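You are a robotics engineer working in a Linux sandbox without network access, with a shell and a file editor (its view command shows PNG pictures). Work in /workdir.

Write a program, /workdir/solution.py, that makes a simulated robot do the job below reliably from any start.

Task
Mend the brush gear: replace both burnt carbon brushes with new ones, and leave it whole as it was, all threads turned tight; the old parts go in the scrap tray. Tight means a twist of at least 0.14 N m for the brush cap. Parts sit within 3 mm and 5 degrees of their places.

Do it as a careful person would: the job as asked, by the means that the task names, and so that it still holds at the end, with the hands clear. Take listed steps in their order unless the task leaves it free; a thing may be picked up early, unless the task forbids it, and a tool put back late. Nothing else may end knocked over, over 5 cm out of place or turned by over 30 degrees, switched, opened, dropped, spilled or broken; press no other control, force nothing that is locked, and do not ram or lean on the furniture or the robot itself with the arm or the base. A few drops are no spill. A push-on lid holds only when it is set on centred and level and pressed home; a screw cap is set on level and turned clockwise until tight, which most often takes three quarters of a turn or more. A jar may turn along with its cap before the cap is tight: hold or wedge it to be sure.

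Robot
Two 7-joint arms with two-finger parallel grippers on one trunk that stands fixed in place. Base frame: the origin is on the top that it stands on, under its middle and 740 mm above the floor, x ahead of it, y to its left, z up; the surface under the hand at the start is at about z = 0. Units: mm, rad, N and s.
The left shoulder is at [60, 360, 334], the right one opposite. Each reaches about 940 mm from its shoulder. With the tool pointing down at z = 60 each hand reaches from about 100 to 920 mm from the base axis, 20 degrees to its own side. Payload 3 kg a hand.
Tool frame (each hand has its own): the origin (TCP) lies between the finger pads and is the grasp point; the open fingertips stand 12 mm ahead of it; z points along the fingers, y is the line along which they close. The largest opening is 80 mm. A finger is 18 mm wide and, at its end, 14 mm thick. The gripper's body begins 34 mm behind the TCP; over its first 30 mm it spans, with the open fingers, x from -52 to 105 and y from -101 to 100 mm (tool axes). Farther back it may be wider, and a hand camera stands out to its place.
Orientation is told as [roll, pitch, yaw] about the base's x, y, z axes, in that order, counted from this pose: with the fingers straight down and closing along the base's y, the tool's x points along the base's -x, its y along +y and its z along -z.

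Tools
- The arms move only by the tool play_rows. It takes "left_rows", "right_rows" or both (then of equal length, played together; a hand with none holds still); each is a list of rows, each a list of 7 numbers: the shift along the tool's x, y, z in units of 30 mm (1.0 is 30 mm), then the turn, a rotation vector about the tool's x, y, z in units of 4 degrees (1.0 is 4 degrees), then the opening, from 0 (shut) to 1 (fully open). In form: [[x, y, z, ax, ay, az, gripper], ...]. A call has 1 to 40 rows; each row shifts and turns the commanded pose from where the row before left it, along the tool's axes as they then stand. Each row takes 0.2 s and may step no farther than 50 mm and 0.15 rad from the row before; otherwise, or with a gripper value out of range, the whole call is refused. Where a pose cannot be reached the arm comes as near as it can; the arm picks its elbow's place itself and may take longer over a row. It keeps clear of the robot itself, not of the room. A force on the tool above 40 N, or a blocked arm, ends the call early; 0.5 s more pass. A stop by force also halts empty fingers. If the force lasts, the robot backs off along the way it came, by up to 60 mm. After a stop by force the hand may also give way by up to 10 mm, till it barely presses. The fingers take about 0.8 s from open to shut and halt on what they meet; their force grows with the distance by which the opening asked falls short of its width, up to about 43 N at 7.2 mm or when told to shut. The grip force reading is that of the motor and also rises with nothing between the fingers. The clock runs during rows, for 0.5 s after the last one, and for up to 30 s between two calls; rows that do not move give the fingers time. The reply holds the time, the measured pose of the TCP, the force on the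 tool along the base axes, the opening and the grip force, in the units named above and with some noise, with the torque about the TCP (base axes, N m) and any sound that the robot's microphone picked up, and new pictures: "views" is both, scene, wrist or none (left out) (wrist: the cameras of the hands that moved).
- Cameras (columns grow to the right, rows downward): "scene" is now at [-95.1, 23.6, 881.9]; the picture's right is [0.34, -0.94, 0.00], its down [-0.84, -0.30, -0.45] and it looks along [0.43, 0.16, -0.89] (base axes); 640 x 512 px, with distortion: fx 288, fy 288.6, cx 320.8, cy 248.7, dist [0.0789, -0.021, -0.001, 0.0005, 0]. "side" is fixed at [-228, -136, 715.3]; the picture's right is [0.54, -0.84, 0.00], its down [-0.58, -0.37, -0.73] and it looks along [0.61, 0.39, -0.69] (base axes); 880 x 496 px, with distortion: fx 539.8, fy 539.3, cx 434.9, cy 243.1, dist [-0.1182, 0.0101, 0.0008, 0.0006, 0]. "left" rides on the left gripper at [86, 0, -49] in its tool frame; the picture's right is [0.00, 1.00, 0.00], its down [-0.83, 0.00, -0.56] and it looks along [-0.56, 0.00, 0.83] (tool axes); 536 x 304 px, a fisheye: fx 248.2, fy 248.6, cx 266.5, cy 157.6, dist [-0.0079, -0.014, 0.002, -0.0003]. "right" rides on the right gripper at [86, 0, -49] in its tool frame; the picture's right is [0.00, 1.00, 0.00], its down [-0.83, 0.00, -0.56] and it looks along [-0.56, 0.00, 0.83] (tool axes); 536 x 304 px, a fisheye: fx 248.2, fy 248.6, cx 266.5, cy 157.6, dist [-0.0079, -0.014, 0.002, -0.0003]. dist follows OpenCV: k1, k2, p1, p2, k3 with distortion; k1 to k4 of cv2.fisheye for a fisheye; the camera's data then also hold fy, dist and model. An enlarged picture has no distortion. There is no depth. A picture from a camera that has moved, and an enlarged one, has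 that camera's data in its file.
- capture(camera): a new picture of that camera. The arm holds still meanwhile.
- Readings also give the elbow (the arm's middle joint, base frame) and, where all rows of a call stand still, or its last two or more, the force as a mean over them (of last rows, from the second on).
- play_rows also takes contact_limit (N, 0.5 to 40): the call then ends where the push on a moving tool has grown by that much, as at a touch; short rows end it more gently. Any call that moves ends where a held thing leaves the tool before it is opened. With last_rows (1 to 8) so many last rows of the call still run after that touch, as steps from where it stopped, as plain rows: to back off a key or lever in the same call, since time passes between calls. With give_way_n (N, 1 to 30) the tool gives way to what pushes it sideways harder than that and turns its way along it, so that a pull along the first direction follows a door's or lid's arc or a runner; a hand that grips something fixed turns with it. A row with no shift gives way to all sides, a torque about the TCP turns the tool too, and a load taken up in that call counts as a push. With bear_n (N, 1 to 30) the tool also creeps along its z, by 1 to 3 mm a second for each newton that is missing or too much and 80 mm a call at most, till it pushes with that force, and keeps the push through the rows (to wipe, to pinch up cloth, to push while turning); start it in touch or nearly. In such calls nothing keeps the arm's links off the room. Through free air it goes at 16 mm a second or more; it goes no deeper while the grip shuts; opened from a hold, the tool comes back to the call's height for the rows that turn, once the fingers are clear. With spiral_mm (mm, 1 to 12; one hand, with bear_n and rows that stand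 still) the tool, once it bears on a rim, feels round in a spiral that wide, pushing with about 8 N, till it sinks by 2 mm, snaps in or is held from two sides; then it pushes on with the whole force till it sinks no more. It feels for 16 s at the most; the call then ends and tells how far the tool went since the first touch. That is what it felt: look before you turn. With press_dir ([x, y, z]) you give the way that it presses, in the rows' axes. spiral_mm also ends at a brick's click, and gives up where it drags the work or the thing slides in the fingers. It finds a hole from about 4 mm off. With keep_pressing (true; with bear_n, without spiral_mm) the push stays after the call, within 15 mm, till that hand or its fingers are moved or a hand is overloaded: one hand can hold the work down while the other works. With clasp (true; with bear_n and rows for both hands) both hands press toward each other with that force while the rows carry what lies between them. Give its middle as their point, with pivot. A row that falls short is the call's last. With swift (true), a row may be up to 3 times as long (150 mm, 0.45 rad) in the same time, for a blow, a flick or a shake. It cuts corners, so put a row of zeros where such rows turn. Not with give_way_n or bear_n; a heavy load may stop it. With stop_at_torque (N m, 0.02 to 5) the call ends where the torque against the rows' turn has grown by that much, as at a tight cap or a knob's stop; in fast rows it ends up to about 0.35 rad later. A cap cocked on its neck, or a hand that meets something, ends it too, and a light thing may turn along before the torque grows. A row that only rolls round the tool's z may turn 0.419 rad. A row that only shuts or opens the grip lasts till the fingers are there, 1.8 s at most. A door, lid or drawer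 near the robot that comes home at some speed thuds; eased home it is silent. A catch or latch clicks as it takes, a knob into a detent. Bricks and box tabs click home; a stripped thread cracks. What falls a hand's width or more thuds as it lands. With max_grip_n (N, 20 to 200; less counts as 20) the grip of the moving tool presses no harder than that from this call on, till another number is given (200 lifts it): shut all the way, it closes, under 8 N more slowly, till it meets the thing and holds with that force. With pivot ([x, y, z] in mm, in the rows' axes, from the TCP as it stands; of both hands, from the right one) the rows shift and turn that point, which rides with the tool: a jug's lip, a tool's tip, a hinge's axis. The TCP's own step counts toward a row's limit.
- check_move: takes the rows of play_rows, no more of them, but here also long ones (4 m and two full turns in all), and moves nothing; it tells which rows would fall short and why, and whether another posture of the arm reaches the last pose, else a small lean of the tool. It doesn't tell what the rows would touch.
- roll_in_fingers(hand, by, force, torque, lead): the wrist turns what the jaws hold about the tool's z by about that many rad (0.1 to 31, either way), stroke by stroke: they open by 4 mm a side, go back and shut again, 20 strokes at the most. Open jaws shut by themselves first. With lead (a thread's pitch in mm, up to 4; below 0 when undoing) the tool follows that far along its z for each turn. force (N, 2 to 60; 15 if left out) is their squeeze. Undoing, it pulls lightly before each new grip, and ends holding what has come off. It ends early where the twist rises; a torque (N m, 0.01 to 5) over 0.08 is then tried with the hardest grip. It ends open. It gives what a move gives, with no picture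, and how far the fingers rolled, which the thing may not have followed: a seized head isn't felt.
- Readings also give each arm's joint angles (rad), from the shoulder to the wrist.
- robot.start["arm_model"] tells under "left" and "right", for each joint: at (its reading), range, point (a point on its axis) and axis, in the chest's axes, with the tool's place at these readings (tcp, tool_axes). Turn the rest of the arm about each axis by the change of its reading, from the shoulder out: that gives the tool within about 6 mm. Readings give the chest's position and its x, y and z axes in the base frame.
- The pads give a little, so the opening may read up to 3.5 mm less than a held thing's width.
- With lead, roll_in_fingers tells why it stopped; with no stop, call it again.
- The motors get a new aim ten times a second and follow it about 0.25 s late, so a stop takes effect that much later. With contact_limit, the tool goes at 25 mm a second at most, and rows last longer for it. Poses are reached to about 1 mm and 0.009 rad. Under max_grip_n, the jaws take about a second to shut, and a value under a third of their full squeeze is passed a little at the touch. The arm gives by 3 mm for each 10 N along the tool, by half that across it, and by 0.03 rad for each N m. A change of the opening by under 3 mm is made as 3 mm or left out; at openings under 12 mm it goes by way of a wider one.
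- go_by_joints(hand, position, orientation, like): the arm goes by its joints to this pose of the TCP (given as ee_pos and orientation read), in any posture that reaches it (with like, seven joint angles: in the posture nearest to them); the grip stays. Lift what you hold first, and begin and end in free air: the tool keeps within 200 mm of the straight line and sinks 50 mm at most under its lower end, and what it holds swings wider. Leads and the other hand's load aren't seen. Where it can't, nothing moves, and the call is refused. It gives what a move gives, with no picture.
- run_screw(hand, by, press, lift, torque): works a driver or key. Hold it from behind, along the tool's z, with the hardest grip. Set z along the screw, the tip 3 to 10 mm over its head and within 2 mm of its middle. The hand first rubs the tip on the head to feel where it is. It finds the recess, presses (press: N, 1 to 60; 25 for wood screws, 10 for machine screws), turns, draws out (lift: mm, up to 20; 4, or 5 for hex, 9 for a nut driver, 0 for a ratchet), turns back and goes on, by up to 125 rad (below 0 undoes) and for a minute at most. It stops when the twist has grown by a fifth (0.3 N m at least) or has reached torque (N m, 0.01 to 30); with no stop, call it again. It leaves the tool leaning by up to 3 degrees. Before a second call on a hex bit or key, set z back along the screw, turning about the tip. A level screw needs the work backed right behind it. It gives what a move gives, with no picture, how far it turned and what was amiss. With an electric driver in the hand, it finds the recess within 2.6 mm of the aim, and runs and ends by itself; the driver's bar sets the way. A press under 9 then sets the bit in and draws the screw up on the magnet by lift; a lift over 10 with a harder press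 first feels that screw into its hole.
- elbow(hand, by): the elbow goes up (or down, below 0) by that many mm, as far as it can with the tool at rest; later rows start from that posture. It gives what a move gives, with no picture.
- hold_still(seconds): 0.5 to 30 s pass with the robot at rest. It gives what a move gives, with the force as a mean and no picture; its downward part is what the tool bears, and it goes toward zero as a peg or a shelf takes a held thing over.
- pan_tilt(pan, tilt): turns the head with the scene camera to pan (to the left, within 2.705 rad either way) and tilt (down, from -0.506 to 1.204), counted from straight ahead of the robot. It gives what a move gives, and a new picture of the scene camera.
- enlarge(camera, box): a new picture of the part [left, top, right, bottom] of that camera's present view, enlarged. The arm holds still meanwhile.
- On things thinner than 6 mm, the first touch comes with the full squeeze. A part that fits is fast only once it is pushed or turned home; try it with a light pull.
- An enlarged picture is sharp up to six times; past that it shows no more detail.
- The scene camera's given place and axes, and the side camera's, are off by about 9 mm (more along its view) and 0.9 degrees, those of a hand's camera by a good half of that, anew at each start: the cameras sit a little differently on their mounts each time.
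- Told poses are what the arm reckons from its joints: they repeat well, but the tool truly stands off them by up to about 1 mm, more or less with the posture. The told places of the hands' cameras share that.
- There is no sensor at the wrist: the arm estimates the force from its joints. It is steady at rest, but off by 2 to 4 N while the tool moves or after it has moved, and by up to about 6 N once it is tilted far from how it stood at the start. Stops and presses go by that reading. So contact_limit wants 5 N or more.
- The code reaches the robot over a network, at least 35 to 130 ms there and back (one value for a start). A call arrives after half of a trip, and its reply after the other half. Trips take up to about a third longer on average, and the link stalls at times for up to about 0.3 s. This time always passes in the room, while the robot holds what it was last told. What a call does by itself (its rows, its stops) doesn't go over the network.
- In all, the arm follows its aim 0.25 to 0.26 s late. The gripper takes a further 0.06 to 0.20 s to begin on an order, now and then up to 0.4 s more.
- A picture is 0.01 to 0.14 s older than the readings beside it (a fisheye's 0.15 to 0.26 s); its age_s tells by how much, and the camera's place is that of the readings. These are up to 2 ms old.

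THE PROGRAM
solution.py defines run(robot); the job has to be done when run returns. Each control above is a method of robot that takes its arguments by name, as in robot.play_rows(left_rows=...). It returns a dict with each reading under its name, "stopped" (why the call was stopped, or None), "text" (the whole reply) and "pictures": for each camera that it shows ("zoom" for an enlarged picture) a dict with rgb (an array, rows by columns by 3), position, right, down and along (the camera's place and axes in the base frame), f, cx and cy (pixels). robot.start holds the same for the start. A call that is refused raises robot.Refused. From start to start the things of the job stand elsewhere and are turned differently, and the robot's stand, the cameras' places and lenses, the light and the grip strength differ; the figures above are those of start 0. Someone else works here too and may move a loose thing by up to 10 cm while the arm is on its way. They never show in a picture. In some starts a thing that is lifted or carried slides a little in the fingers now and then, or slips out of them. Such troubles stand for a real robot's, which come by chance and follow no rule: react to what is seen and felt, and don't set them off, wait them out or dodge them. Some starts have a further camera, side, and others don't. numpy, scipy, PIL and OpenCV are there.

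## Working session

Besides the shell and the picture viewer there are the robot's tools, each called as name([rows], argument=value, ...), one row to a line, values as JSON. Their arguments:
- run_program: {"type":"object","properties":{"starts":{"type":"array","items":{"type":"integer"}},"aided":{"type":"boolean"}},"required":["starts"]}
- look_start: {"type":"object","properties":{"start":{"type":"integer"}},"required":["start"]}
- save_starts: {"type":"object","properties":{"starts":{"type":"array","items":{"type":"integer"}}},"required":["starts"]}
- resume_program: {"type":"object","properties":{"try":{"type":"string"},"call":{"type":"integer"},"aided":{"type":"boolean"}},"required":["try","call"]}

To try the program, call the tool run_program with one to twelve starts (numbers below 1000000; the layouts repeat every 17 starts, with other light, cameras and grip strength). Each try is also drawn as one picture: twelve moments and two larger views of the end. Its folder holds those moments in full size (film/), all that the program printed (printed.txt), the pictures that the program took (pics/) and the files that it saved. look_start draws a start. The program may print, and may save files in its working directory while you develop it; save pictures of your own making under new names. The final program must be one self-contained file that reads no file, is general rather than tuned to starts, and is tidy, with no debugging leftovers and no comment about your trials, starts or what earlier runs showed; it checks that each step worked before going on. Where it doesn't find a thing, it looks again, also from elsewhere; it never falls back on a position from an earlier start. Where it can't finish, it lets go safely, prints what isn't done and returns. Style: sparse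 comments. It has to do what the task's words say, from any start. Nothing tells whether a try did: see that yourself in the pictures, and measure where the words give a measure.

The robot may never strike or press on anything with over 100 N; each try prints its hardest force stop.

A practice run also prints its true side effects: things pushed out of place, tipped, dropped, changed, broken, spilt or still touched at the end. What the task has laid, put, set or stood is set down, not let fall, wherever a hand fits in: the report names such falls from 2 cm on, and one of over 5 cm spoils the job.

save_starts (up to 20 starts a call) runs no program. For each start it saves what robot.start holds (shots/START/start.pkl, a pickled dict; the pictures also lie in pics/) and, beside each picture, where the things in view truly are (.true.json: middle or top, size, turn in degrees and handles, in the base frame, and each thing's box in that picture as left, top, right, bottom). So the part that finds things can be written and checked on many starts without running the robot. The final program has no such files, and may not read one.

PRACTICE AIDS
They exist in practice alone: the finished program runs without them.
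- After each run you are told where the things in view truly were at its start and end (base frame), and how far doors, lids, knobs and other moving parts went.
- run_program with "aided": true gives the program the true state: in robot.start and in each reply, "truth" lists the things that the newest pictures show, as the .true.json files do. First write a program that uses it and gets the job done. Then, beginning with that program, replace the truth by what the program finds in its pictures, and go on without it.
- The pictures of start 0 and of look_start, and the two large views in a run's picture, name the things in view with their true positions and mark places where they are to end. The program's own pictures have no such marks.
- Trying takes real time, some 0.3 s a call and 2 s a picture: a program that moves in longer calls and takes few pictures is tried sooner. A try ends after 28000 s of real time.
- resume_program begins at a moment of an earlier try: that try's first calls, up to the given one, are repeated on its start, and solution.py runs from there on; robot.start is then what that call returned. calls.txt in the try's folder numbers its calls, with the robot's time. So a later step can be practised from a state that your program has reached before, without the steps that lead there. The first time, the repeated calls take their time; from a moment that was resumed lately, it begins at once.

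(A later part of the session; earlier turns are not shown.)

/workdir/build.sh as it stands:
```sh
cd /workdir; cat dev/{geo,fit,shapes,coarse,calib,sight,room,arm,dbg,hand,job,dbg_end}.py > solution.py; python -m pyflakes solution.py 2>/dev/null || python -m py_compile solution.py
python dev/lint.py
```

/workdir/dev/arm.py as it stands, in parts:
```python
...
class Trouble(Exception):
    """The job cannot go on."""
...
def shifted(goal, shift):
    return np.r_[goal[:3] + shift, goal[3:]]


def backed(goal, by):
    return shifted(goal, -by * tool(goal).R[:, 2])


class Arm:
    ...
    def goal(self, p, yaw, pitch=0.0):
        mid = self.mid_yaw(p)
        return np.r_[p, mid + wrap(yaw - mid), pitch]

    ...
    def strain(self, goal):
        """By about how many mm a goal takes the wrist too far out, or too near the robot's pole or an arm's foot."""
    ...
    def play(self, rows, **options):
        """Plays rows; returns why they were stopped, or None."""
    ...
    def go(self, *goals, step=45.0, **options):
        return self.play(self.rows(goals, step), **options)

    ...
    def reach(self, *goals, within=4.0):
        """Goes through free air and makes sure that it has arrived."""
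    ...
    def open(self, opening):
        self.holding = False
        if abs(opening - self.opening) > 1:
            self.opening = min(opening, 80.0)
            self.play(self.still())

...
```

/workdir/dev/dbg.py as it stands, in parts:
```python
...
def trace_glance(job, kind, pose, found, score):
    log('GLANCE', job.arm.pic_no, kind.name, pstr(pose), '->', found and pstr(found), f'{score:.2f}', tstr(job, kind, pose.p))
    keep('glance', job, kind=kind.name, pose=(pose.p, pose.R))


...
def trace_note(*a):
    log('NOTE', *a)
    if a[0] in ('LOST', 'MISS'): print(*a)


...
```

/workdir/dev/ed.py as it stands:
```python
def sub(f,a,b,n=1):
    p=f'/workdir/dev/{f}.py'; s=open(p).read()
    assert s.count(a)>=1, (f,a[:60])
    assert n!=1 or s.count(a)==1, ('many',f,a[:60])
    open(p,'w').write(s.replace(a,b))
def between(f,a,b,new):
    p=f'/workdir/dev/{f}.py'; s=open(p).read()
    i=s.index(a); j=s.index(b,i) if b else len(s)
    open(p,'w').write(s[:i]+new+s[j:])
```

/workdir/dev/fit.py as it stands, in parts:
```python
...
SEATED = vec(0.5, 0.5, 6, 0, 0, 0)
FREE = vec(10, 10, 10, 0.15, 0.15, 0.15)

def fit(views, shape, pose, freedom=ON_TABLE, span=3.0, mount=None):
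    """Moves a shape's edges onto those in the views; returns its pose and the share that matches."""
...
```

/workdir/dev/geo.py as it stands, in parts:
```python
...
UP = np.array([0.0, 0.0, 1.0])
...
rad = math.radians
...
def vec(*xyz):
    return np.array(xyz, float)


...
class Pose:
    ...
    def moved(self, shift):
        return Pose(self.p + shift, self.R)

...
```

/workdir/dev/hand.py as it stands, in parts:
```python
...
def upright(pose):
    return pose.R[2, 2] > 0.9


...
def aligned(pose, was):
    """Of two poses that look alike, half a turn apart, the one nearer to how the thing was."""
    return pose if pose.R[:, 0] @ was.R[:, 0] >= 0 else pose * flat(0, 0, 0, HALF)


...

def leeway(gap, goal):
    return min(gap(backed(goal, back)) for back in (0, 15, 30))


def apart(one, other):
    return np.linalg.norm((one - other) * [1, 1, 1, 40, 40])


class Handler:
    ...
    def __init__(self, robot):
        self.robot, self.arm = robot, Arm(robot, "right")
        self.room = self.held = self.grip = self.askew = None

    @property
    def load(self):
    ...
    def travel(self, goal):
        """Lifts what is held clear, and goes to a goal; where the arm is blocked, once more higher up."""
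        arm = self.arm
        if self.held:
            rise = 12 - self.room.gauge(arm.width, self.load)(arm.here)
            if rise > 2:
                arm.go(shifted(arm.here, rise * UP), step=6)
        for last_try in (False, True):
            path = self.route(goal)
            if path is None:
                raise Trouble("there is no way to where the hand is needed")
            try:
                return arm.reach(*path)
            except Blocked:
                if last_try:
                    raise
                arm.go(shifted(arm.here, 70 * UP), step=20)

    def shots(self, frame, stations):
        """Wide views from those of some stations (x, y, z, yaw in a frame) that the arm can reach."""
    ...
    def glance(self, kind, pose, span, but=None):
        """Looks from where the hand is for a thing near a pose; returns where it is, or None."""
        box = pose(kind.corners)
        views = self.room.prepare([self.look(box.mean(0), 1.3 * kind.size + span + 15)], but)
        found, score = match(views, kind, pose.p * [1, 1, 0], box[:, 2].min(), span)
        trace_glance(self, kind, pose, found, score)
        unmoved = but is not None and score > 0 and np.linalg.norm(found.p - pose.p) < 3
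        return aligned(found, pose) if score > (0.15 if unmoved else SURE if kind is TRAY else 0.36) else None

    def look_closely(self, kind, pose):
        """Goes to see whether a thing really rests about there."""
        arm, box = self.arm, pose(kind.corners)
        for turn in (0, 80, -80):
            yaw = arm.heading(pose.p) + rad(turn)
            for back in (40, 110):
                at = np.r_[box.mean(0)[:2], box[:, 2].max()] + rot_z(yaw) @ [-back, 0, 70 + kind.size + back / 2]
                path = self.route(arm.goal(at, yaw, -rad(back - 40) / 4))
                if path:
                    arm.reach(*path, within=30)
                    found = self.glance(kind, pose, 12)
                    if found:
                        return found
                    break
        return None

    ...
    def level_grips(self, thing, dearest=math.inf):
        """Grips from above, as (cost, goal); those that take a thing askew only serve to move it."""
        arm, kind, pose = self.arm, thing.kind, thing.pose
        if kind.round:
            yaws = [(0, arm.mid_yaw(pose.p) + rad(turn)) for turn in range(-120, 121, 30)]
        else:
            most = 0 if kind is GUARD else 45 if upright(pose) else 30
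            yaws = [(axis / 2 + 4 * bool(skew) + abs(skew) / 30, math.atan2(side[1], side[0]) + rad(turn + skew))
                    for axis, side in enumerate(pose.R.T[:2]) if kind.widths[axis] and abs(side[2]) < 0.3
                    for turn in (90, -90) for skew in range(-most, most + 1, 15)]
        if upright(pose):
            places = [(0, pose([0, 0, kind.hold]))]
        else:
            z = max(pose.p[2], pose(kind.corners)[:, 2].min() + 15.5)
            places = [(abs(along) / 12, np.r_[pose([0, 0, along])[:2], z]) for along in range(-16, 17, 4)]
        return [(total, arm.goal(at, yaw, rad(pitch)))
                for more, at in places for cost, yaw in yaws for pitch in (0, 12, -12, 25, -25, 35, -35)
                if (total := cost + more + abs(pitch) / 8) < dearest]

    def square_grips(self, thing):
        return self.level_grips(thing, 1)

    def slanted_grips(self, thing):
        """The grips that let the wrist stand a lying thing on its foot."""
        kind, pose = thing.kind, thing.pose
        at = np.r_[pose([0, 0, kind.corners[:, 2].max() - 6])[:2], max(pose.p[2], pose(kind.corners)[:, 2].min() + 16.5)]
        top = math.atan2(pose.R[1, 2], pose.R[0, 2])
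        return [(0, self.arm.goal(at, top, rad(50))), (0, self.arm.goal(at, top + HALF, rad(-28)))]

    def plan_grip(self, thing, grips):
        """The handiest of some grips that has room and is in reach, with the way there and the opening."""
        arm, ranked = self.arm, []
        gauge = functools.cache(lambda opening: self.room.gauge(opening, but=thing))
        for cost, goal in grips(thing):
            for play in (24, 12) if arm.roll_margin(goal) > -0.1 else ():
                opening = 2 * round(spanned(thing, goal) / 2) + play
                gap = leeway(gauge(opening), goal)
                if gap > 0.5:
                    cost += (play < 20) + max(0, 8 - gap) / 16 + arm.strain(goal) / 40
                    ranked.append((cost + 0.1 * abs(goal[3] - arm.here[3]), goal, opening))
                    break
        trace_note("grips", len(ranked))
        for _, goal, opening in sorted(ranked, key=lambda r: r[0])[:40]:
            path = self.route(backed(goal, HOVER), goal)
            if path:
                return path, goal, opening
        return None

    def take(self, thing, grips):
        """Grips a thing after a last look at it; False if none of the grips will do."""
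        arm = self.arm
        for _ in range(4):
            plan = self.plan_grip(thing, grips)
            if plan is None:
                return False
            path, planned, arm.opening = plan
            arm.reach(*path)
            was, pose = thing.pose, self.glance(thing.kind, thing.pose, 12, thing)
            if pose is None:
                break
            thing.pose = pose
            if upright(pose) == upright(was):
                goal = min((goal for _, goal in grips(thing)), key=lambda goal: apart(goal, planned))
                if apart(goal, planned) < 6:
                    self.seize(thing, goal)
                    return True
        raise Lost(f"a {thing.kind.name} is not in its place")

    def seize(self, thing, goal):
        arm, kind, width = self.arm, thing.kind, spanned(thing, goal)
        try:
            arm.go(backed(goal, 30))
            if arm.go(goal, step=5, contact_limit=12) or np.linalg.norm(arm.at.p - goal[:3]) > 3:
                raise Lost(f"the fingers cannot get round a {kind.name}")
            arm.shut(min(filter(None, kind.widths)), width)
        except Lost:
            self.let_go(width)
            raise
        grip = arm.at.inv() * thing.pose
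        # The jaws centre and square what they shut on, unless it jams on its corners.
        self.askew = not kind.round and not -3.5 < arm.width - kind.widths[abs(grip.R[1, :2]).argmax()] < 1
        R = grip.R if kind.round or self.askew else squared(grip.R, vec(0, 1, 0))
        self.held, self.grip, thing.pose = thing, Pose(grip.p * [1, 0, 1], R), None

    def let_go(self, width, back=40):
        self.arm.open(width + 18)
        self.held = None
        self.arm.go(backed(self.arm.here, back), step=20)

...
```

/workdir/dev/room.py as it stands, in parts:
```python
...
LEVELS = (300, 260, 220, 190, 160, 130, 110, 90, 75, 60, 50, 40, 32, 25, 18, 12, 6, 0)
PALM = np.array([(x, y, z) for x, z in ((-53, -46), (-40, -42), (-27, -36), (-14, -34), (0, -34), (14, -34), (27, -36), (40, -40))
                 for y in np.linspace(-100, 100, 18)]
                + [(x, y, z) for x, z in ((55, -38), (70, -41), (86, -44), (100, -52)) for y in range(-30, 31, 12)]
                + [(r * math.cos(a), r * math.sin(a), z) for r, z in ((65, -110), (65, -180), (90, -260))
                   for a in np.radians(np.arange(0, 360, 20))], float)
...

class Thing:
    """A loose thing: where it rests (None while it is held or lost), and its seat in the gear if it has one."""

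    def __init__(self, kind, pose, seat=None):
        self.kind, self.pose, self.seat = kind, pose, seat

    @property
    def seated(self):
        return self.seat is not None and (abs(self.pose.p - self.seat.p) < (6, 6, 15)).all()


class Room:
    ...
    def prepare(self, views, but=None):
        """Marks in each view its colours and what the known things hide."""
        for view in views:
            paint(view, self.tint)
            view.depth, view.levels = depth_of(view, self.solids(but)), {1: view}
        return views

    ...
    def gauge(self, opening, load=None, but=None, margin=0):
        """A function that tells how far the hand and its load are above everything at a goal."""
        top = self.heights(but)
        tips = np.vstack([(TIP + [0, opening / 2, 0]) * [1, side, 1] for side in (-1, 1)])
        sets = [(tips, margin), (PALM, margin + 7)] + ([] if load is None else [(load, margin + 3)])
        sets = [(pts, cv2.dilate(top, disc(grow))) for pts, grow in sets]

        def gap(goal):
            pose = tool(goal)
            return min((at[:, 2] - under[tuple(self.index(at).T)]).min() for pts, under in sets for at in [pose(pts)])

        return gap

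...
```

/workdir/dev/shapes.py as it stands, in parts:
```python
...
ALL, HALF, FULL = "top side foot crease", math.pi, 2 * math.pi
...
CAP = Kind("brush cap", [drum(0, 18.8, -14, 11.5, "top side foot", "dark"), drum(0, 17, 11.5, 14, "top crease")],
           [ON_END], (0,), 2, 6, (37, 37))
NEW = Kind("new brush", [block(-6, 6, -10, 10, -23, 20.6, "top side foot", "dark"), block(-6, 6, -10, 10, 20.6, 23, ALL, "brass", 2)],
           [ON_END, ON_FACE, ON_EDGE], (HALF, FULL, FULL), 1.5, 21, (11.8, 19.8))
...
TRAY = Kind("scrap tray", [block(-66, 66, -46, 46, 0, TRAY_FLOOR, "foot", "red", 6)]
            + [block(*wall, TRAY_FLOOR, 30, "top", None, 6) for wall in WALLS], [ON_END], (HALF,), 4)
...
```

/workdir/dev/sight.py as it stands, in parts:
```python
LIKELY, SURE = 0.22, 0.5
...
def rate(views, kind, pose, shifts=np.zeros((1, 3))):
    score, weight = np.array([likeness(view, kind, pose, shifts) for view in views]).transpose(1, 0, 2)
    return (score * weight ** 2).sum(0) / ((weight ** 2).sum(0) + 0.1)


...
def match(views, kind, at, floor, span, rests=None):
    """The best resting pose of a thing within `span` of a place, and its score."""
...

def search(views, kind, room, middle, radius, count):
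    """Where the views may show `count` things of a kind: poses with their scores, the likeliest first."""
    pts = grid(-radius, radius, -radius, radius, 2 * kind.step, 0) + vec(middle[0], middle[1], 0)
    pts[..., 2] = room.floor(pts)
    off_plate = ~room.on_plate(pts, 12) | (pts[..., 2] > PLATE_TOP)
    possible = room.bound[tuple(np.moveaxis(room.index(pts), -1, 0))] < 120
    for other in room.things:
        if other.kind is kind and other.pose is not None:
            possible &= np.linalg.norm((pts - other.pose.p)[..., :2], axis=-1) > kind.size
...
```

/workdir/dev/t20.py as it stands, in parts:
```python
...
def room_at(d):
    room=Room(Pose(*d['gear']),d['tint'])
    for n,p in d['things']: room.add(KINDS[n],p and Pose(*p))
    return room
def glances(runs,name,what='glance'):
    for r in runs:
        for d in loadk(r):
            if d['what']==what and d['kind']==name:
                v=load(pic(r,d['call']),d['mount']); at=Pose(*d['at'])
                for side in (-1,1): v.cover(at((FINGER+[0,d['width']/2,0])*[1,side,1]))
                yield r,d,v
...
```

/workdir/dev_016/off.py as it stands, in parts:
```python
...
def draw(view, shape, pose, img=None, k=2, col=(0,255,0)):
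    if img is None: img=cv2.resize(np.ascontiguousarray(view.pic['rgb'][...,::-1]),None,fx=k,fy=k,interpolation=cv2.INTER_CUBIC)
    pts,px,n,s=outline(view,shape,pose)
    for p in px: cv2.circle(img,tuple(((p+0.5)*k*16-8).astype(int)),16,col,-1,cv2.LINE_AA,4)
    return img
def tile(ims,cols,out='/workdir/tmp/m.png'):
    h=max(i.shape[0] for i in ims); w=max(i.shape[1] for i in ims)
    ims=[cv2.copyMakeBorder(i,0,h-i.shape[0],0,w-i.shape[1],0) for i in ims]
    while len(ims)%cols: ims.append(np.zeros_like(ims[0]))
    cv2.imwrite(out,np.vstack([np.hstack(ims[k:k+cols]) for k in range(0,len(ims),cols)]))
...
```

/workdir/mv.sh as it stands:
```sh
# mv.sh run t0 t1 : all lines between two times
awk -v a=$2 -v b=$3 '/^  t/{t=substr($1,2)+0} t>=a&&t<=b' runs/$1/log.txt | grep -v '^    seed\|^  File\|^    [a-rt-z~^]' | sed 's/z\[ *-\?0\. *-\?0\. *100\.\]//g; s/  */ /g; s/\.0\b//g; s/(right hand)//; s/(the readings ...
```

View /workdir/tmp/m.png

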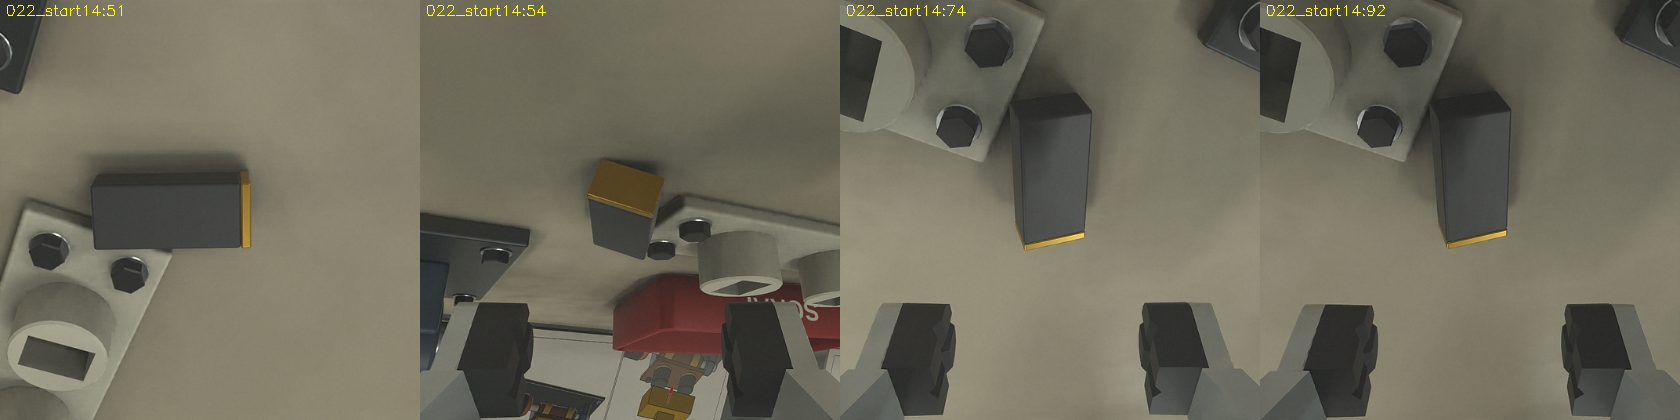

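```bash
cd /workdir/dev; cat ed.py; cat t20.py | head -30; python - <<'EOF'
from ed import *
between('room.py','PALM = np.array(','class Thing:','''PALM = np.array([(x, y, z) for x, z in ((-32, -90), (-28, -60), (-21, -34), (-7, -34), (7, -34), (21, -34), (28, -60), (32, -90))
                 for y in np.linspace(-101, 101, 18)]
                + [(x, y, z) for x, z in ((-53, -80), (-53, -62), (-53, -44), (-41, -44), (-31, -44), (45, -80), (58, -74),
                                          (72, -62), (84, -50), (96, -48), (105, -57), (112, -68), (108, -84))
                   for y in (-19, -6, 6, 19)]
                + [(r * math.cos(a), r * math.sin(a), z) for r, z in ((60, -115), (65, -150), (65, -185), (90, -260))
                   for a in np.radians(np.arange(0, 360, 15))], float)
TIP = np.array([(x, y, 12) for x in range(-9, 10, 3) for y in (0, 4, 7, 10, 14)], float)
SHANK = np.array([(x, y, z) for x in range(-10, 11, 4)
                  for y, z in ((4, 2), (14, 2), (4, -7), (16, -7), (9, -16), (20, -16), (24, -25), (28, -33))], float)


''')
sub('room.py','''        tips = np.vstack([(TIP + [0, opening / 2, 0]) * [1, side, 1] for side in (-1, 1)])
        sets = [(tips, margin), (PALM, margin + 7)] + ([] if load is None else [(load, margin + 3)])
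''','''        tips, shanks = (np.vstack([(pts + [0, opening / 2, 0]) * [1, side, 1] for side in (-1, 1)]) for pts in (TIP, SHANK))
        sets = [(tips, margin), (shanks, margin + 3), (PALM, margin + 8)] + ([] if load is None else [(load, margin + 3)])
''')
sub('fit.py','FREE = vec(','LEANING = vec(10, 10, 2, 0.3, 0.3, 0.3)\nFREE = vec(')
sub('sight.py','def search(','''def propped(views, kind, pose):
    """The pose and score of a thing that may rest with one side on something."""
    leaning = fit(views, kind.shape, pose, LEANING, 5)[0]
    sunk = pose(kind.corners)[:, 2].min() - leaning(kind.corners)[:, 2].min()
    leaning = fit(views, kind.shape, leaning.moved(sunk * UP))[0]
    return leaning, rate(views, kind, leaning)[0]


def search(''')
sub('hand.py','''        trace_glance(self, kind, pose, found, score)
''','''        if 0.1 < score < SURE and kind is not TRAY:
            leaning, better = propped(views, kind, found)
            if better > max(1.3 * score, 0.42):
                found, score = leaning, better
        trace_glance(self, kind, pose, found, score)
''')
sub('hand.py','''def leeway(''','''def lowest_grip(thing, along, pitch):
    """Where a lying thing is gripped with the fingertips just over what it lies on."""
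    floor = thing.pose(thing.kind.corners)[:, 2].min()
    return np.r_[thing.pose([0, 0, along])[:2], floor + 1 + 12 * math.cos(pitch) + 9 * abs(math.sin(pitch))]


def leeway(''')
between('hand.py','''        if upright(pose):
            places = [(0, pose([0, 0, kind.hold]))]''','''    def square_grips''','''        return [(total, arm.goal(pose([0, 0, kind.hold]) if upright(pose) else lowest_grip(thing, along, pitch), yaw, pitch))
                for along in ([0] if upright(pose) else range(-16, 17, 4)) for cost, yaw in yaws
                for pitch in np.radians([0, 12, -12, 25, -25, 35, -35])
                if (total := cost + abs(along) / 12 + 7 * abs(pitch)) < dearest]

''')
sub('hand.py','abs(side[2]) < 0.3','abs(side[2]) < 0.6')
between('hand.py','''        kind, pose = thing.kind, thing.pose
        at = np.r_[pose([0, 0, kind.corners''','''    def plan_grip''','''        along, top = thing.kind.corners[:, 2].max() - 6, math.atan2(thing.pose.R[1, 2], thing.pose.R[0, 2])
        return [(0, self.arm.goal(lowest_grip(thing, along, pitch), yaw, pitch))
                for yaw, pitch in ((top, rad(50)), (top + HALF, rad(-28)))]

''')
sub('hand.py','''        self.room = self.held = self.grip = self.askew = None
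''','''        self.room = self.held = self.grip = self.askew = None
        self.barred = []
''')
sub('hand.py','''                    cost += (play < 20) + max(0, 8 - gap) / 16 + arm.strain(goal) / 40
''','''                    cost += (play < 20) + max(0, 8 - gap) / 16 + arm.strain(goal) / 40
                    cost += 8 * sum(apart(goal, other) < 8 for other in self.barred)
''')
sub('hand.py','''            arm.reach(*path)
            was, pose = thing.pose''','''            try:
                arm.reach(*path)
            except Blocked:
                self.barred.append(planned)
                arm.go(shifted(arm.here, 70 * UP), step=20)
                continue
            was, pose = thing.pose''')
sub('hand.py','''            if arm.go(goal, step=5, contact_limit=12) or np.linalg.norm(arm.at.p - goal[:3]) > 3:
''','''            arm.go(goal, step=5, contact_limit=12)
            if np.linalg.norm(arm.at.p - goal[:3]) > 3:
                self.barred.append(goal)
''')
sub('hand.py','''        thing.pose = pose
        self.let_go(arm.width)
        return True
''','''        thing.pose = pose
        if thing.kind is CAP:
            self.shed_cap()
        else:
            self.let_go(arm.width)
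        return True

    def shed_cap(self):
        """Lets go of a cap and feels whether it has stayed; one that clings to a pad is rubbed off on the table."""
        arm, down, self.held = self.arm, self.arm.here, None
        for _ in range(12):
            arm.open(56)
            arm.go(backed(down, 28), step=14)
            arm.open(0)
            if arm.width < 5:
                return
            trace_note("CLINGS")
            arm.go(backed(down, -7), step=4)
            arm.play([[0, 0, 0, 0, 0, -1.5, 0], [0, 0, 0, 0, 0, 0, 0.7]])
        raise Trouble("a cap clings to a finger")
''')
sub('dbg.py',"('LOST', 'MISS')","('LOST', 'MISS', 'CLINGS')")
EOF
cd ..; bash build.sh
```

```text
def sub(f,a,b,n=1):
    p=f'/workdir/dev/{f}.py'; s=open(p).read()
    assert s.count(a)>=1, (f,a[:60])
    assert n!=1 or s.count(a)==1, ('many',f,a[:60])
    open(p,'w').write(s.replace(a,b))
def between(f,a,b,new):
    p=f'/workdir/dev/{f}.py'; s=open(p).read()
    i=s.index(a); j=s.index(b,i) if b else len(s)
    open(p,'w').write(s[:i]+new+s[j:])
import sys; sys.path.insert(0,'/workdir/dev')
from v4 import *
def room_at(d):
    room=Room(Pose(*d['gear']),d['tint'])
    for n,p in d['things']: room.add(KINDS[n],p and Pose(*p))
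    return room
def glances(runs,name,what='glance'):
    for r in runs:
        for d in loadk(r):
            if d['what']==what and d['kind']==name:
                v=load(pic(r,d['call']),d['mount']); at=Pose(*d['at'])
                for side in (-1,1): v.cover(at((FINGER+[0,d['width']/2,0])*[1,side,1]))
                yield r,d,v
R18=sorted(glob.glob('/workdir/runs/018_*'))
if __name__=='__main__':
  P=lambda x:np.percentile(x,[5,50,95]).round(2)
  for r,d,v in glances(R18,'burnt brush'):
    pose=Pose(*d['pose'])
    tr=[t for t in d['truth'] if t['name']=='burnt carbon brush' and 'centre' in t and np.linalg.norm(pose.p-t['centre'])<4]
    if not tr: continue
    H=np.dstack(hues(v.soft,d['tint']))
    s=r[-7:]
    for part in BURNT.shape:
        pts=faces(v,BURNT.shape,part,pose); pts=pts[(abs(pts[:,0])<4)]
        px,ok=v.shows(pose(pts)); h=sample(H,px[ok]); s+=f' | {P(h[:,0])[1]} r{P(h[:,1])} y{P(h[:,2])}'
    pts=pose(grid(-30,31,-25,26,3,-23).reshape(-1,3)); pts=pts[abs(pose.local(pts)[:,0])>10]
    px,ok=v.shows(pts); h=sample(H,px[ok]); s+=f' | tray r{P(h[:,1])} y{P(h[:,2])}'
    print(s)
unused: ['VERBOSE', 'ON_HEAD', 'TRUTH']Traceback (most recent call last):
  File "<stdin>", line 2, in <module>
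  File "/workdir/dev/ed.py", line 7, in between
    p=f'/workdir/dev/{f}.py'; s=open(p).read()
                                ~~~~^^^
FileNotFoundError: [Errno 2] No such file or directory: '/workdir/dev/room.py.py'
```

```bash
cd /workdir/dev; sed -i "s#p=f'/workdir/dev/{f}.py'#p=f'/workdir/dev/{f.removesuffix(\".py\")}.py'#" ed.py; python - <<'EOF'
from ed import *
between('room.py','PALM = np.array(','class Thing:','''PALM = np.array([(x, y, z) for x, z in ((-32, -90), (-28, -60), (-21, -34), (-7, -34), (7, -34), (21, -34), (28, -60), (32, -90))
                 for y in np.linspace(-101, 101, 18)]
                + [(x, y, z) for x, z in ((-53, -80), (-53, -62), (-53, -44), (-41, -44), (-31, -44), (45, -80), (58, -74),
                                          (72, -62), (84, -50), (96, -48), (105, -57), (112, -68), (108, -84))
                   for y in (-19, -6, 6, 19)]
                + [(r * math.cos(a), r * math.sin(a), z) for r, z in ((60, -115), (65, -150), (65, -185), (90, -260))
                   for a in np.radians(np.arange(0, 360, 15))], float)
TIP = np.array([(x, y, 12) for x in range(-9, 10, 3) for y in (0, 4, 7, 10, 14)], float)
SHANK = np.array([(x, y, z) for x in range(-10, 11, 4)
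                  for y, z in ((4, 2), (14, 2), (4, -7), (16, -7), (9, -16), (20, -16), (24, -25), (28, -33))], float)


''')
sub('room.py','''        tips = np.vstack([(TIP + [0, opening / 2, 0]) * [1, side, 1] for side in (-1, 1)])
        sets = [(tips, margin), (PALM, margin + 7)] + ([] if load is None else [(load, margin + 3)])
''','''        tips, shanks = (np.vstack([(pts + [0, opening / 2, 0]) * [1, side, 1] for side in (-1, 1)]) for pts in (TIP, SHANK))
        sets = [(tips, margin), (shanks, margin + 3), (PALM, margin + 8)] + ([] if load is None else [(load, margin + 3)])
''')
sub('fit.py','FREE = vec(','LEANING = vec(10, 10, 2, 0.3, 0.3, 0.3)\nFREE = vec(')
sub('sight.py','def search(','''def propped(views, kind, pose):
    """The pose and score of a thing that may rest with one side on something."""
    leaning = fit(views, kind.shape, pose, LEANING, 5)[0]
    sunk = pose(kind.corners)[:, 2].min() - leaning(kind.corners)[:, 2].min()
    leaning = fit(views, kind.shape, leaning.moved(sunk * UP))[0]
    return leaning, rate(views, kind, leaning)[0]


def search(''')
sub('hand.py','''        trace_glance(self, kind, pose, found, score)
''','''        if 0.1 < score < SURE and kind is not TRAY:
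            leaning, better = propped(views, kind, found)
            if better > max(1.3 * score, 0.42):
                found, score = leaning, better
        trace_glance(self, kind, pose, found, score)
''')
sub('hand.py','''def leeway(''','''def lowest_grip(thing, along, pitch):
    """Where a lying thing is gripped with the fingertips just over what it lies on."""
    floor = thing.pose(thing.kind.corners)[:, 2].min()
    return np.r_[thing.pose([0, 0, along])[:2], floor + 1 + 12 * math.cos(pitch) + 9 * abs(math.sin(pitch))]


def leeway(''')
between('hand.py','''        if upright(pose):
            places = [(0, pose([0, 0, kind.hold]))]''','''    def square_grips''','''        return [(total, arm.goal(pose([0, 0, kind.hold]) if upright(pose) else lowest_grip(thing, along, pitch), yaw, pitch))
                for along in ([0] if upright(pose) else range(-16, 17, 4)) for cost, yaw in yaws
                for pitch in np.radians([0, 12, -12, 25, -25, 35, -35])
                if (total := cost + abs(along) / 12 + 7 * abs(pitch)) < dearest]

''')
sub('hand.py','abs(side[2]) < 0.3','abs(side[2]) < 0.6')
between('hand.py','''        kind, pose = thing.kind, thing.pose
        at = np.r_[pose([0, 0, kind.corners''','''    def plan_grip''','''        along, top = thing.kind.corners[:, 2].max() - 6, math.atan2(thing.pose.R[1, 2], thing.pose.R[0, 2])
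        return [(0, self.arm.goal(lowest_grip(thing, along, pitch), yaw, pitch))
                for yaw, pitch in ((top, rad(50)), (top + HALF, rad(-28)))]

''')
sub('hand.py','''        self.room = self.held = self.grip = self.askew = None
''','''        self.room = self.held = self.grip = self.askew = None
        self.barred = []
''')
sub('hand.py','''                    cost += (play < 20) + max(0, 8 - gap) / 16 + arm.strain(goal) / 40
''','''                    cost += (play < 20) + max(0, 8 - gap) / 16 + arm.strain(goal) / 40
                    cost += 8 * sum(apart(goal, other) < 8 for other in self.barred)
''')
sub('hand.py','''            arm.reach(*path)
            was, pose = thing.pose''','''            try:
                arm.reach(*path)
            except Blocked:
                self.barred.append(planned)
                arm.go(shifted(arm.here, 70 * UP), step=20)
                continue
            was, pose = thing.pose''')
sub('hand.py','''            if arm.go(goal, step=5, contact_limit=12) or np.linalg.norm(arm.at.p - goal[:3]) > 3:
''','''            arm.go(goal, step=5, contact_limit=12)
            if np.linalg.norm(arm.at.p - goal[:3]) > 3:
                self.barred.append(goal)
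''')
sub('hand.py','''        thing.pose = pose
        self.let_go(arm.width)
        return True
''','''        thing.pose = pose
        if thing.kind is CAP:
            self.shed_cap()
        else:
            self.let_go(arm.width)
        return True

    def shed_cap(self):
        """Lets go of a cap and feels whether it has stayed; one that clings to a pad is rubbed off on the table."""
        arm, down, self.held = self.arm, self.arm.here, None
        for _ in range(12):
            arm.open(56)
            arm.go(backed(down, 28), step=14)
            arm.open(0)
            if arm.width < 5:
                return
            trace_note("CLINGS")
            arm.go(backed(down, -7), step=4)
            arm.play([[0, 0, 0, 0, 0, -1.5, 0], [0, 0, 0, 0, 0, 0, 0.7]])
        raise Trouble("a cap clings to a finger")
''')
sub('dbg.py',"('LOST', 'MISS')","('LOST', 'MISS', 'CLINGS')")
EOF
cd ..; bash build.sh; cat > dev/t30.py <<'EOF'
from t20 import *
ims=[]
for r,d,v in glances(['/workdir/runs/022_start14'],'new brush'):
    room=room_at(d); pose=Pose(*d['pose'])
    me=[t for t in room.things if t.pose is not None and np.linalg.norm(t.pose.p-pose.p)<1]
    views=room.prepare([v],me[0] if me else None)
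    f,s=match(views,NEW,pose.p*[1,1,0],0,12)
    l,b=propped(views,NEW,f)
    print(d['call'],f.p,round(s,2),'->',l.p,l.R[2],round(b,2))
    if d['call'] in (51,54,74,92): ims.append(cv2.resize(draw(v,NEW.shape,l),(400,400)))
tile(ims,4)
EOF
cd dev; python t30.py
```

```text
unused: ['VERBOSE', 'TRUTH', 'ON_HEAD']
31 [397.2  199.05   6.  ] 0.66 -> [396.92 198.42   6.96] [-1.    0.04 -0.02] 0.63
51 [309.56 236.89   6.  ] 0.65 -> [309.31 236.12   7.25] [-1.    0.08  0.02] 0.64
54 [308.5 233.6   6. ] 0.33 -> [306.73 235.03   9.12] [-0.95 -0.3  -0.02] 0.42
74 [314.36 236.4   10.  ] 0.22 -> [315.22 235.23  10.56] [ 0.08  1.   -0.  ] 0.2
92 [308.33 236.95   6.  ] 0.35 -> [309.4  233.35   7.19] [-1.    0.09  0.01] 0.25
112 [288.66 293.76   6.  ] 0.65 -> [288.64 293.62   6.17] [-1.   -0.01  0.  ] 0.65
115 [287.92 292.79   6.  ] 0.66 -> [287.88 292.75   6.04] [-1.  0. -0.] 0.65
```

```bash
cd /workdir/dev; python - <<'EOF'
from ed import *
between('sight','def propped(','def search(','')
sub('fit','LEANING = vec(10, 10, 2, 0.3, 0.3, 0.3)\n','')
between('hand','        if 0.1 < score < SURE and kind is not TRAY:','    def look_closely','''        trace_glance(self, kind, pose, found, score)
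        if score > (SURE if kind is TRAY else 0.36):
            return aligned(found, pose)
        return pose if but and score > 0.15 and np.linalg.norm(found.p - pose.p) < 8 else None

''')
EOF
cd ..; bash build.sh; sed -n '/def glance/,/def look_closely/p' dev/hand.py
```

```text
unused: ['ON_HEAD', 'TRUTH', 'VERBOSE']
    def glance(self, kind, pose, span, but=None):
        """Looks from where the hand is for a thing near a pose; returns where it is, or None."""
        box = pose(kind.corners)
        views = self.room.prepare([self.look(box.mean(0), 1.3 * kind.size + span + 15)], but)
        found, score = match(views, kind, pose.p * [1, 1, 0], box[:, 2].min(), span)
        trace_glance(self, kind, pose, found, score)
        if score > (SURE if kind is TRAY else 0.36):
            return aligned(found, pose)
        return pose if but and score > 0.15 and np.linalg.norm(found.p - pose.p) < 8 else None

    def look_closely(self, kind, pose):
```

run_program(starts=[8,12,14,29,31,2,4,6], aided=true)

```text
start 8: the program ran to its end; ended at 461 s after 275 calls; force stops 2, the hardest at 40 N; side effects: none; picture: runs/035_start8/film.png
truly, at the start (base frame, mm): new carbon brush middle [394.0, 89.0, 31.0], turned 41.0 degrees; new carbon brush middle [156.0, 149.0, 23.0], turned 9.0 degrees; brush guard middle [290.0, 64.0, 104.0], turned -135.0 degrees; scrap top [503.0, 215.0, 4.0], turned -91.0 degrees; leaflet middle [559.0, -50.0, 133.0], turned -136.0 degrees; yellow coil middle [523.0, 460.0, 12.0], turned -116.0 degrees; blue coil middle [590.0, 392.0, 12.0], turned -139.0 degrees; scrap tray middle [503.0, 215.0, 15.0], turned -91.0 degrees; hand nut middle [633.0, 315.0, 8.0], turned -135.0 degrees; blue coil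 middle [590.0, 534.0, 12.0], turned -150.0 degrees; red coil middle [654.0, 463.0, 12.0], turned -155.0 degrees
truly, at the end (base frame, mm): new carbon brush middle [314.0, 88.0, 81.0], turned -135.0 degrees; new carbon brush middle [265.0, 39.0, 81.0], turned 45.0 degrees; brush guard middle [290.0, 64.0, 104.0], turned -135.0 degrees; burnt carbon brush middle [506.0, 189.0, 27.0], turned -135.0 degrees; burnt carbon brush middle [509.0, 241.0, 27.0], turned -135.0 degrees; scrap top [503.0, 215.0, 4.0], turned -91.0 degrees; leaflet middle [559.0, -50.0, 133.0], turned -136.0 degrees; scrap tray middle [503.0, 215.0, 15.0], turned -91.0 degrees
end 461.2

start 12: the program ran to its end; ended at 99 s after 47 calls; force stops 0; side effects: none; picture: runs/035_start12/film.png
truly, at the start (base frame, mm): new carbon brush middle [296.0, 248.0, 23.0], turned 165.0 degrees; new carbon brush middle [406.0, 158.0, 6.0], turned 85.0 degrees; brush guard middle [290.0, 64.0, 104.0], turned -135.0 degrees; scrap top [484.0, 214.0, 4.0], turned -146.0 degrees; leaflet middle [561.0, -9.0, 133.0], turned -127.0 degrees; yellow coil middle [523.0, 460.0, 12.0], turned -116.0 degrees; blue coil middle [590.0, 392.0, 12.0], turned -139.0 degrees; blue coil middle [590.0, 534.0, 12.0], turned -150.0 degrees; red coil middle [654.0, 463.0, 12.0], turned -155.0 degrees; hand nut middle [633.0, 315.0, 8.0], turned -135.0 degrees; scrap tray middle [484.0, 214.0, 15.0], turned -146.0 degrees; connection board middle [721.0, 368.0, 9.0], turned -135.0 degrees
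truly, at the end (base frame, mm): new carbon brush middle [296.0, 248.0, 23.0], turned 165.0 degrees; new carbon brush middle [214.0, 202.0, 6.0], turned -11.0 degrees; brush guard middle [290.0, 64.0, 104.0], turned -135.0 degrees; scrap top [484.0, 214.0, 4.0], turned -146.0 degrees; scrap tray middle [484.0, 214.0, 15.0], turned -146.0 degrees; leaflet middle [561.0, -9.0, 133.0], turned -127.0 degrees
Stopped: there is no room to set a new brush down. Not done: standing the new brushes up, taking off the guard, unscrewing cap 1, unscrewing cap 2, scrapping burnt brush 1, scrapping burnt brush 2, fitting new brush 1, fitting new brush 2, screwing on cap 1, screwing on cap 2, putting the guard back, taking the hand away.

start 14: the program ran to its end; ended at 87 s after 44 calls; force stops 0; side effects: none; picture: runs/035_start14/film.png
truly, at the start (base frame, mm): new carbon brush middle [399.0, 200.0, 6.0], turned -172.0 degrees; new carbon brush middle [164.0, 131.0, 23.0], turned 95.0 degrees; brush guard middle [290.0, 64.0, 104.0], turned -135.0 degrees; scrap top [495.0, 240.0, 4.0], turned -128.0 degrees; leaflet middle [612.0, 7.0, 133.0], turned -143.0 degrees; yellow coil middle [523.0, 460.0, 12.0], turned -116.0 degrees; blue coil middle [590.0, 392.0, 12.0], turned -139.0 degrees; blue coil middle [590.0, 534.0, 12.0], turned -150.0 degrees; red coil middle [654.0, 463.0, 12.0], turned -155.0 degrees; scrap tray middle [495.0, 240.0, 15.0], turned -128.0 degrees; hand nut middle [633.0, 315.0, 8.0], turned -135.0 degrees
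truly, at the end (base frame, mm): new carbon brush middle [218.0, 203.0, 6.0], turned -175.0 degrees; new carbon brush middle [164.0, 131.0, 23.0], turned 95.0 degrees; brush guard middle [290.0, 64.0, 104.0], turned -135.0 degrees; scrap top [512.0, 235.0, 4.0], turned -118.0 degrees; scrap tray middle [512.0, 235.0, 15.0], turned -118.0 degrees
Stopped: there is no room to set a new brush down. Not done: standing the new brushes up, taking off the guard, unscrewing cap 1, unscrewing cap 2, scrapping burnt brush 1, scrapping burnt brush 2, fitting new brush 1, fitting new brush 2, screwing on cap 1, screwing on cap 2, putting the guard back, taking the hand away.

start 29: the program ran to its end; ended at 95 s after 47 calls; force stops 0; side effects: none; picture: runs/035_start29/film.png
truly, at the start (base frame, mm): new carbon brush middle [296.0, 248.0, 23.0], turned 165.0 degrees; new carbon brush middle [406.0, 158.0, 6.0], turned 85.0 degrees; brush guard middle [290.0, 64.0, 104.0], turned -135.0 degrees; scrap top [484.0, 214.0, 4.0], turned -146.0 degrees; blue coil middle [590.0, 392.0, 12.0], turned -139.0 degrees; yellow coil middle [523.0, 460.0, 12.0], turned -116.0 degrees; leaflet middle [561.0, -9.0, 133.0], turned -127.0 degrees; red coil middle [654.0, 463.0, 12.0], turned -155.0 degrees; hand nut middle [633.0, 315.0, 8.0], turned -135.0 degrees; blue coil middle [590.0, 534.0, 12.0], turned -150.0 degrees; connection board middle [721.0, 368.0, 9.0], turned -135.0 degrees; scrap tray middle [484.0, 214.0, 15.0], turned -146.0 degrees
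truly, at the end (base frame, mm): new carbon brush middle [296.0, 248.0, 23.0], turned 165.0 degrees; new carbon brush middle [162.0, 149.0, 6.0], turned 19.0 degrees; brush guard middle [290.0, 64.0, 104.0], turned -135.0 degrees; scrap top [484.0, 214.0, 4.0], turned -146.0 degrees; scrap tray middle [484.0, 214.0, 15.0], turned -146.0 degrees
Stopped: there is no room to set a new brush down. Not done: standing the new brushes up, taking off the guard, unscrewing cap 1, unscrewing cap 2, scrapping burnt brush 1, scrapping burnt brush 2, fitting new brush 1, fitting new brush 2, screwing on cap 1, screwing on cap 2, putting the guard back, taking the hand away.

start 31: the program ran to its end; ended at 87 s after 44 calls; force stops 0; side effects: none; picture: runs/035_start31/film.png
truly, at the start (base frame, mm): new carbon brush middle [399.0, 200.0, 6.0], turned -172.0 degrees; new carbon brush middle [164.0, 131.0, 23.0], turned 95.0 degrees; brush guard middle [290.0, 64.0, 104.0], turned -135.0 degrees; scrap top [495.0, 240.0, 4.0], turned -128.0 degrees; leaflet middle [612.0, 7.0, 133.0], turned -143.0 degrees; yellow coil middle [523.0, 460.0, 12.0], turned -116.0 degrees; blue coil middle [590.0, 392.0, 12.0], turned -139.0 degrees; blue coil middle [590.0, 534.0, 12.0], turned -150.0 degrees; red coil middle [654.0, 463.0, 12.0], turned -155.0 degrees; hand nut middle [633.0, 315.0, 8.0], turned -135.0 degrees; scrap tray middle [495.0, 240.0, 15.0], turned -128.0 degrees; connection board middle [721.0, 368.0, 9.0], turned -135.0 degrees
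truly, at the end (base frame, mm): new carbon brush middle [216.0, 184.0, 6.0], turned 172.0 degrees; new carbon brush middle [164.0, 131.0, 23.0], turned 95.0 degrees; brush guard middle [290.0, 64.0, 104.0], turned -135.0 degrees; scrap top [495.0, 240.0, 4.0], turned -128.0 degrees; scrap tray middle [495.0, 240.0, 15.0], turned -128.0 degrees
Stopped: there is no room to set a new brush down. Not done: standing the new brushes up, taking off the guard, unscrewing cap 1, unscrewing cap 2, scrapping burnt brush 1, scrapping burnt brush 2, fitting new brush 1, fitting new brush 2, screwing on cap 1, screwing on cap 2, putting the guard back, taking the hand away.

start 2: the program ran to its end; ended at 504 s after 321 calls; force stops 1, the hardest at 40 N; side effects: none; picture: runs/035_start2/film.png
truly, at the start (base frame, mm): new carbon brush middle [259.0, 173.0, 23.0], turned 34.0 degrees; new carbon brush middle [384.0, 428.0, 23.0], turned -92.0 degrees; brush guard middle [325.0, 99.0, 104.0], turned -135.0 degrees; scrap top [512.0, 263.0, 4.0], turned 54.0 degrees; yellow coil middle [559.0, 495.0, 12.0], turned -116.0 degrees; blue coil middle [626.0, 428.0, 12.0], turned -139.0 degrees; leaflet middle [550.0, -36.0, 133.0], turned -120.0 degrees; blue coil middle [626.0, 569.0, 12.0], turned -150.0 degrees; red coil middle [689.0, 499.0, 12.0], turned -155.0 degrees; scrap tray middle [512.0, 263.0, 15.0], turned 54.0 degrees; hand nut middle [668.0, 350.0, 8.0], turned -135.0 degrees; connection board middle [757.0, 403.0, 9.0], turned -135.0 degrees
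truly, at the end (base frame, mm): new carbon brush middle [350.0, 124.0, 81.0], turned 45.0 degrees; new carbon brush middle [301.0, 74.0, 81.0], turned -135.0 degrees; brush guard middle [325.0, 99.0, 104.0], turned -135.0 degrees; burnt carbon brush middle [499.0, 241.0, 27.0], turned -135.0 degrees; burnt carbon brush middle [520.0, 273.0, 27.0], turned 165.0 degrees; scrap top [512.0, 263.0, 4.0], turned 54.0 degrees; leaflet middle [550.0, -36.0, 133.0], turned -120.0 degrees; scrap tray middle [512.0, 263.0, 15.0], turned 54.0 degrees
LOST a part has slipped from the fingers
lost guard [323.5 100.4  36.7] yaw45.2 z[  0.  -0. 100.] 56.0
found guard [323.8 100.1   2. ] yaw45.1 z[  0.   0. 100.] 68.6
end 503.7

start 4: the program ran to its end; ended at 461 s after 283 calls; force stops 0; side effects: none; picture: runs/035_start4/film.png
truly, at the start (base frame, mm): new carbon brush middle [225.0, 216.0, 23.0], turned -112.0 degrees; new carbon brush middle [255.0, 184.0, 23.0], turned 30.0 degrees; brush guard middle [325.0, 99.0, 104.0], turned -135.0 degrees; scrap top [485.0, 221.0, 4.0], turned 169.0 degrees; leaflet middle [596.0, 25.0, 133.0], turned -140.0 degrees; scrap tray middle [485.0, 221.0, 15.0], turned 169.0 degrees; yellow coil middle [559.0, 495.0, 12.0], turned -116.0 degrees
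truly, at the end (base frame, mm): new carbon brush middle [301.0, 74.0, 81.0], turned -135.0 degrees; new carbon brush middle [350.0, 124.0, 81.0], turned 45.0 degrees; brush guard middle [325.0, 99.0, 104.0], turned -135.0 degrees; burnt carbon brush middle [511.0, 214.0, 27.0], turned -135.0 degrees; burnt carbon brush middle [460.0, 225.0, 27.0], turned -135.0 degrees; scrap top [485.0, 221.0, 4.0], turned 169.0 degrees; scrap tray middle [485.0, 221.0, 15.0], turned 169.0 degrees; leaflet middle [596.0, 25.0, 133.0], turned -140.0 degrees
end 461.3

start 6: the program ran to its end; ended at 447 s after 269 calls; force stops 0; side effects: none; picture: runs/035_start6/film.png
truly, at the start (base frame, mm): new carbon brush middle [294.0, 317.0, 23.0], turned -151.0 degrees; new carbon brush middle [184.0, 124.0, 23.0], turned 146.0 degrees; brush guard middle [290.0, 64.0, 104.0], turned -135.0 degrees; scrap top [481.0, 197.0, 4.0], turned -124.0 degrees; leaflet middle [601.0, 29.0, 133.0], turned -143.0 degrees; yellow coil middle [523.0, 460.0, 12.0], turned -116.0 degrees; blue coil middle [590.0, 392.0, 12.0], turned -139.0 degrees; blue coil middle [590.0, 534.0, 12.0], turned -150.0 degrees
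truly, at the end (base frame, mm): new carbon brush middle [265.0, 39.0, 81.0], turned -135.0 degrees; new carbon brush middle [315.0, 88.0, 81.0], turned 44.0 degrees; brush guard middle [290.0, 64.0, 104.0], turned -134.0 degrees; burnt carbon brush middle [467.0, 176.0, 27.0], turned -135.0 degrees; burnt carbon brush middle [497.0, 218.0, 27.0], turned -135.0 degrees; scrap top [481.0, 197.0, 4.0], turned -124.0 degrees; scrap tray middle [481.0, 197.0, 15.0], turned -124.0 degrees; leaflet middle [601.0, 29.0, 133.0], turned -143.0 degrees
end 447.1
```

```bash
cd /workdir; bash mv.sh 035_start14 40 90 200 | head -40; bash mv.sh 035_start12 45 100 200 | grep -v short | head -24
```

```text
 t51 n14 p[399.4 197.6 61.4] y66.2 p12 w49.9 f[-0.9 0.9 1.3] e[ 194. -111. 498.] 
GLANCE 31 new brush [397.7 200.4 6. ] yaw81.2 z[15. 99. 0.] -> [396.8 199. 6. ] yaw81.5 z[15. 99. 0.] 0.65 TRUE [399, 200, 6] yaw-172 tilt90
 t52.5 n1 p[397.9 192.1 44.8] y66.5 p12 w49.9 f[-2.3 0.8 1.9] e[ 195. -109. 494.] 
 t54.5 n7 p[394.4 188. 14.2] y66.5 p12 w49.9 f[-0.2 -0.5 2.7] e[ 199. -103. 480.] {'cl': 12}
 t55.9 n2 p[394.7 187.8 14.2] y66.5 p12 w19.2 f[-0.4 0.1 2.6] e[ 199. -103. 480.] {'max_grip_n': 200}
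Traceback (most recent call last):
<run_path>.Trouble: there is no room to set a new brush down

 t72.5 n8 p[395.1 187.4 55.9] y66.5 p12 w19.2 f[-0.9 0.6 0.6] e[ 193. -115. 504.] 
 t76.1 n14 p[202.7 201.3 42.2] y6.5 p12 w19.2 f[-0.1 0.8 1.4] e[ 118. -119. 547.] 
 t77.7 n5 p[203.2 201.2 26. ] y6.5 p12 w19.2 f[-0.1 1. 1.6] e[ 117. -111. 537.] {'cl': 8}
 t80.4 n16 p[202.9 201.6 14.1] y6.5 p12 w19.2 f[-0.4 0.5 3. ] e[ 119. -105. 530.] {'cl': 6} stopped in row 10 : the force on the tool changed by as much as was asked
 t81.4 n1 p[202.8 201.6 14.1] y6.5 p12 w37.4 f[-0.5 0.5 2.8] e[ 119. -105. 530.] 
 t82.4 n2 p[210.5 201.8 52.9] y6.5 p12 w37.4 f[-0.6 0.2 1.1] e[ 117. -123. 551.] 
 t83.7 n1 p[210.4 201.8 53.4] y6.5 p12 w55.4 f[-0.2 0. 1.9] e[ 117. -123. 551.] 
 t86.5 n11 p[210.9 201.9 260.3] y6.5 p12 w55.4 f[-1.3 0.4 0.3] e[ 100. -216. 624.] 
 t54.3 n13 p[388.5 133.2 128.4] y56.5 p-0 w79.9 f[ 2.4 -0.9 -0.5] e[ 175. -190. 589.] 
GLANCE 31 new brush [403.9 158.9 6. ] yaw48.8 z[66. 75. 0.] -> [404.7 158.9 6. ] yaw49 z[66. 75. 0.] 0.64 TRUE [406, 158, 6] yaw85 tilt90
SEEN scrap tray [482.3 215.4 0. ] yaw34.6 TRUE [484, 214, 15] yaw-146 tilt0 
SEEN new brush [404.7 158.9 6. ] yaw49 z[66. 75. 0.] TRUE [406, 158, 6] yaw85 tilt90 
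SEEN new brush [295.2 249.6 23. ] yaw167 TRUE [296, 248, 23] yaw165 tilt0 
STEP standing the new brushes up 54.3 call 31
NOTE grips 0
NOTE grips 15
 t63.7 n26 p[408.6 163.1 60.5] y229 p-12 w43.9 f[ 0.3 1.1 -0.8] e[ 279. -183. 500.] 
GLANCE 34 new brush [404.7 158.9 6. ] yaw49 z[66. 75. 0.] -> [405.9 159.4 6. ] yaw49.1 z[66. 76. 0.] 0.39 TRUE [406, 158, 6] yaw85 tilt90
 t65 n1 p[407.5 161.7 44. ] y229.1 p-12 w43.9 f[1.9 0. 1.2] e[ 282. -180. 492.] 
 t67 n7 p[402.7 156.3 14.9] y229.1 p-12 w43.9 f[1.5 0.9 0.8] e[ 287. -176. 480.] {'cl': 12}
 t68.4 n2 p[402.7 156.3 15. ] y229.1 p-12 w19.3 f[1.6 1.1 0.8] e[ 287. -176. 480.] {'max_grip_n': 200}
Traceback (most recent call last):
<run_path>.Trouble: there is no room to set a new brush down

 t84.6 n7 p[403.4 156.4 56.9] y229.1 p-12 w19.3 f[ 1.3 1.1 -2.5] e[ 279. -187. 504.] 
 t88.4 n15 p[209.3 202.6 42.8] y169.1 p-12.2 w19.3 f[ 1. 0.6 -0.4] e[ 212. -154. 537.] 
 t89.8 n4 p[210.1 202.7 27. ] y169.1 p-12.2 w19.3 f[1.3 0.5 0.6] e[ 212. -146. 529.] {'cl': 8}
 t92.7 n17 p[210.2 202.6 15.2] y169.1 p-12.2 w19.3 f[1.3 0.3 1.6] e[ 214. -141. 521.] {'cl': 6} stopped in row 11 : the force on the tool changed by as much as was asked
```

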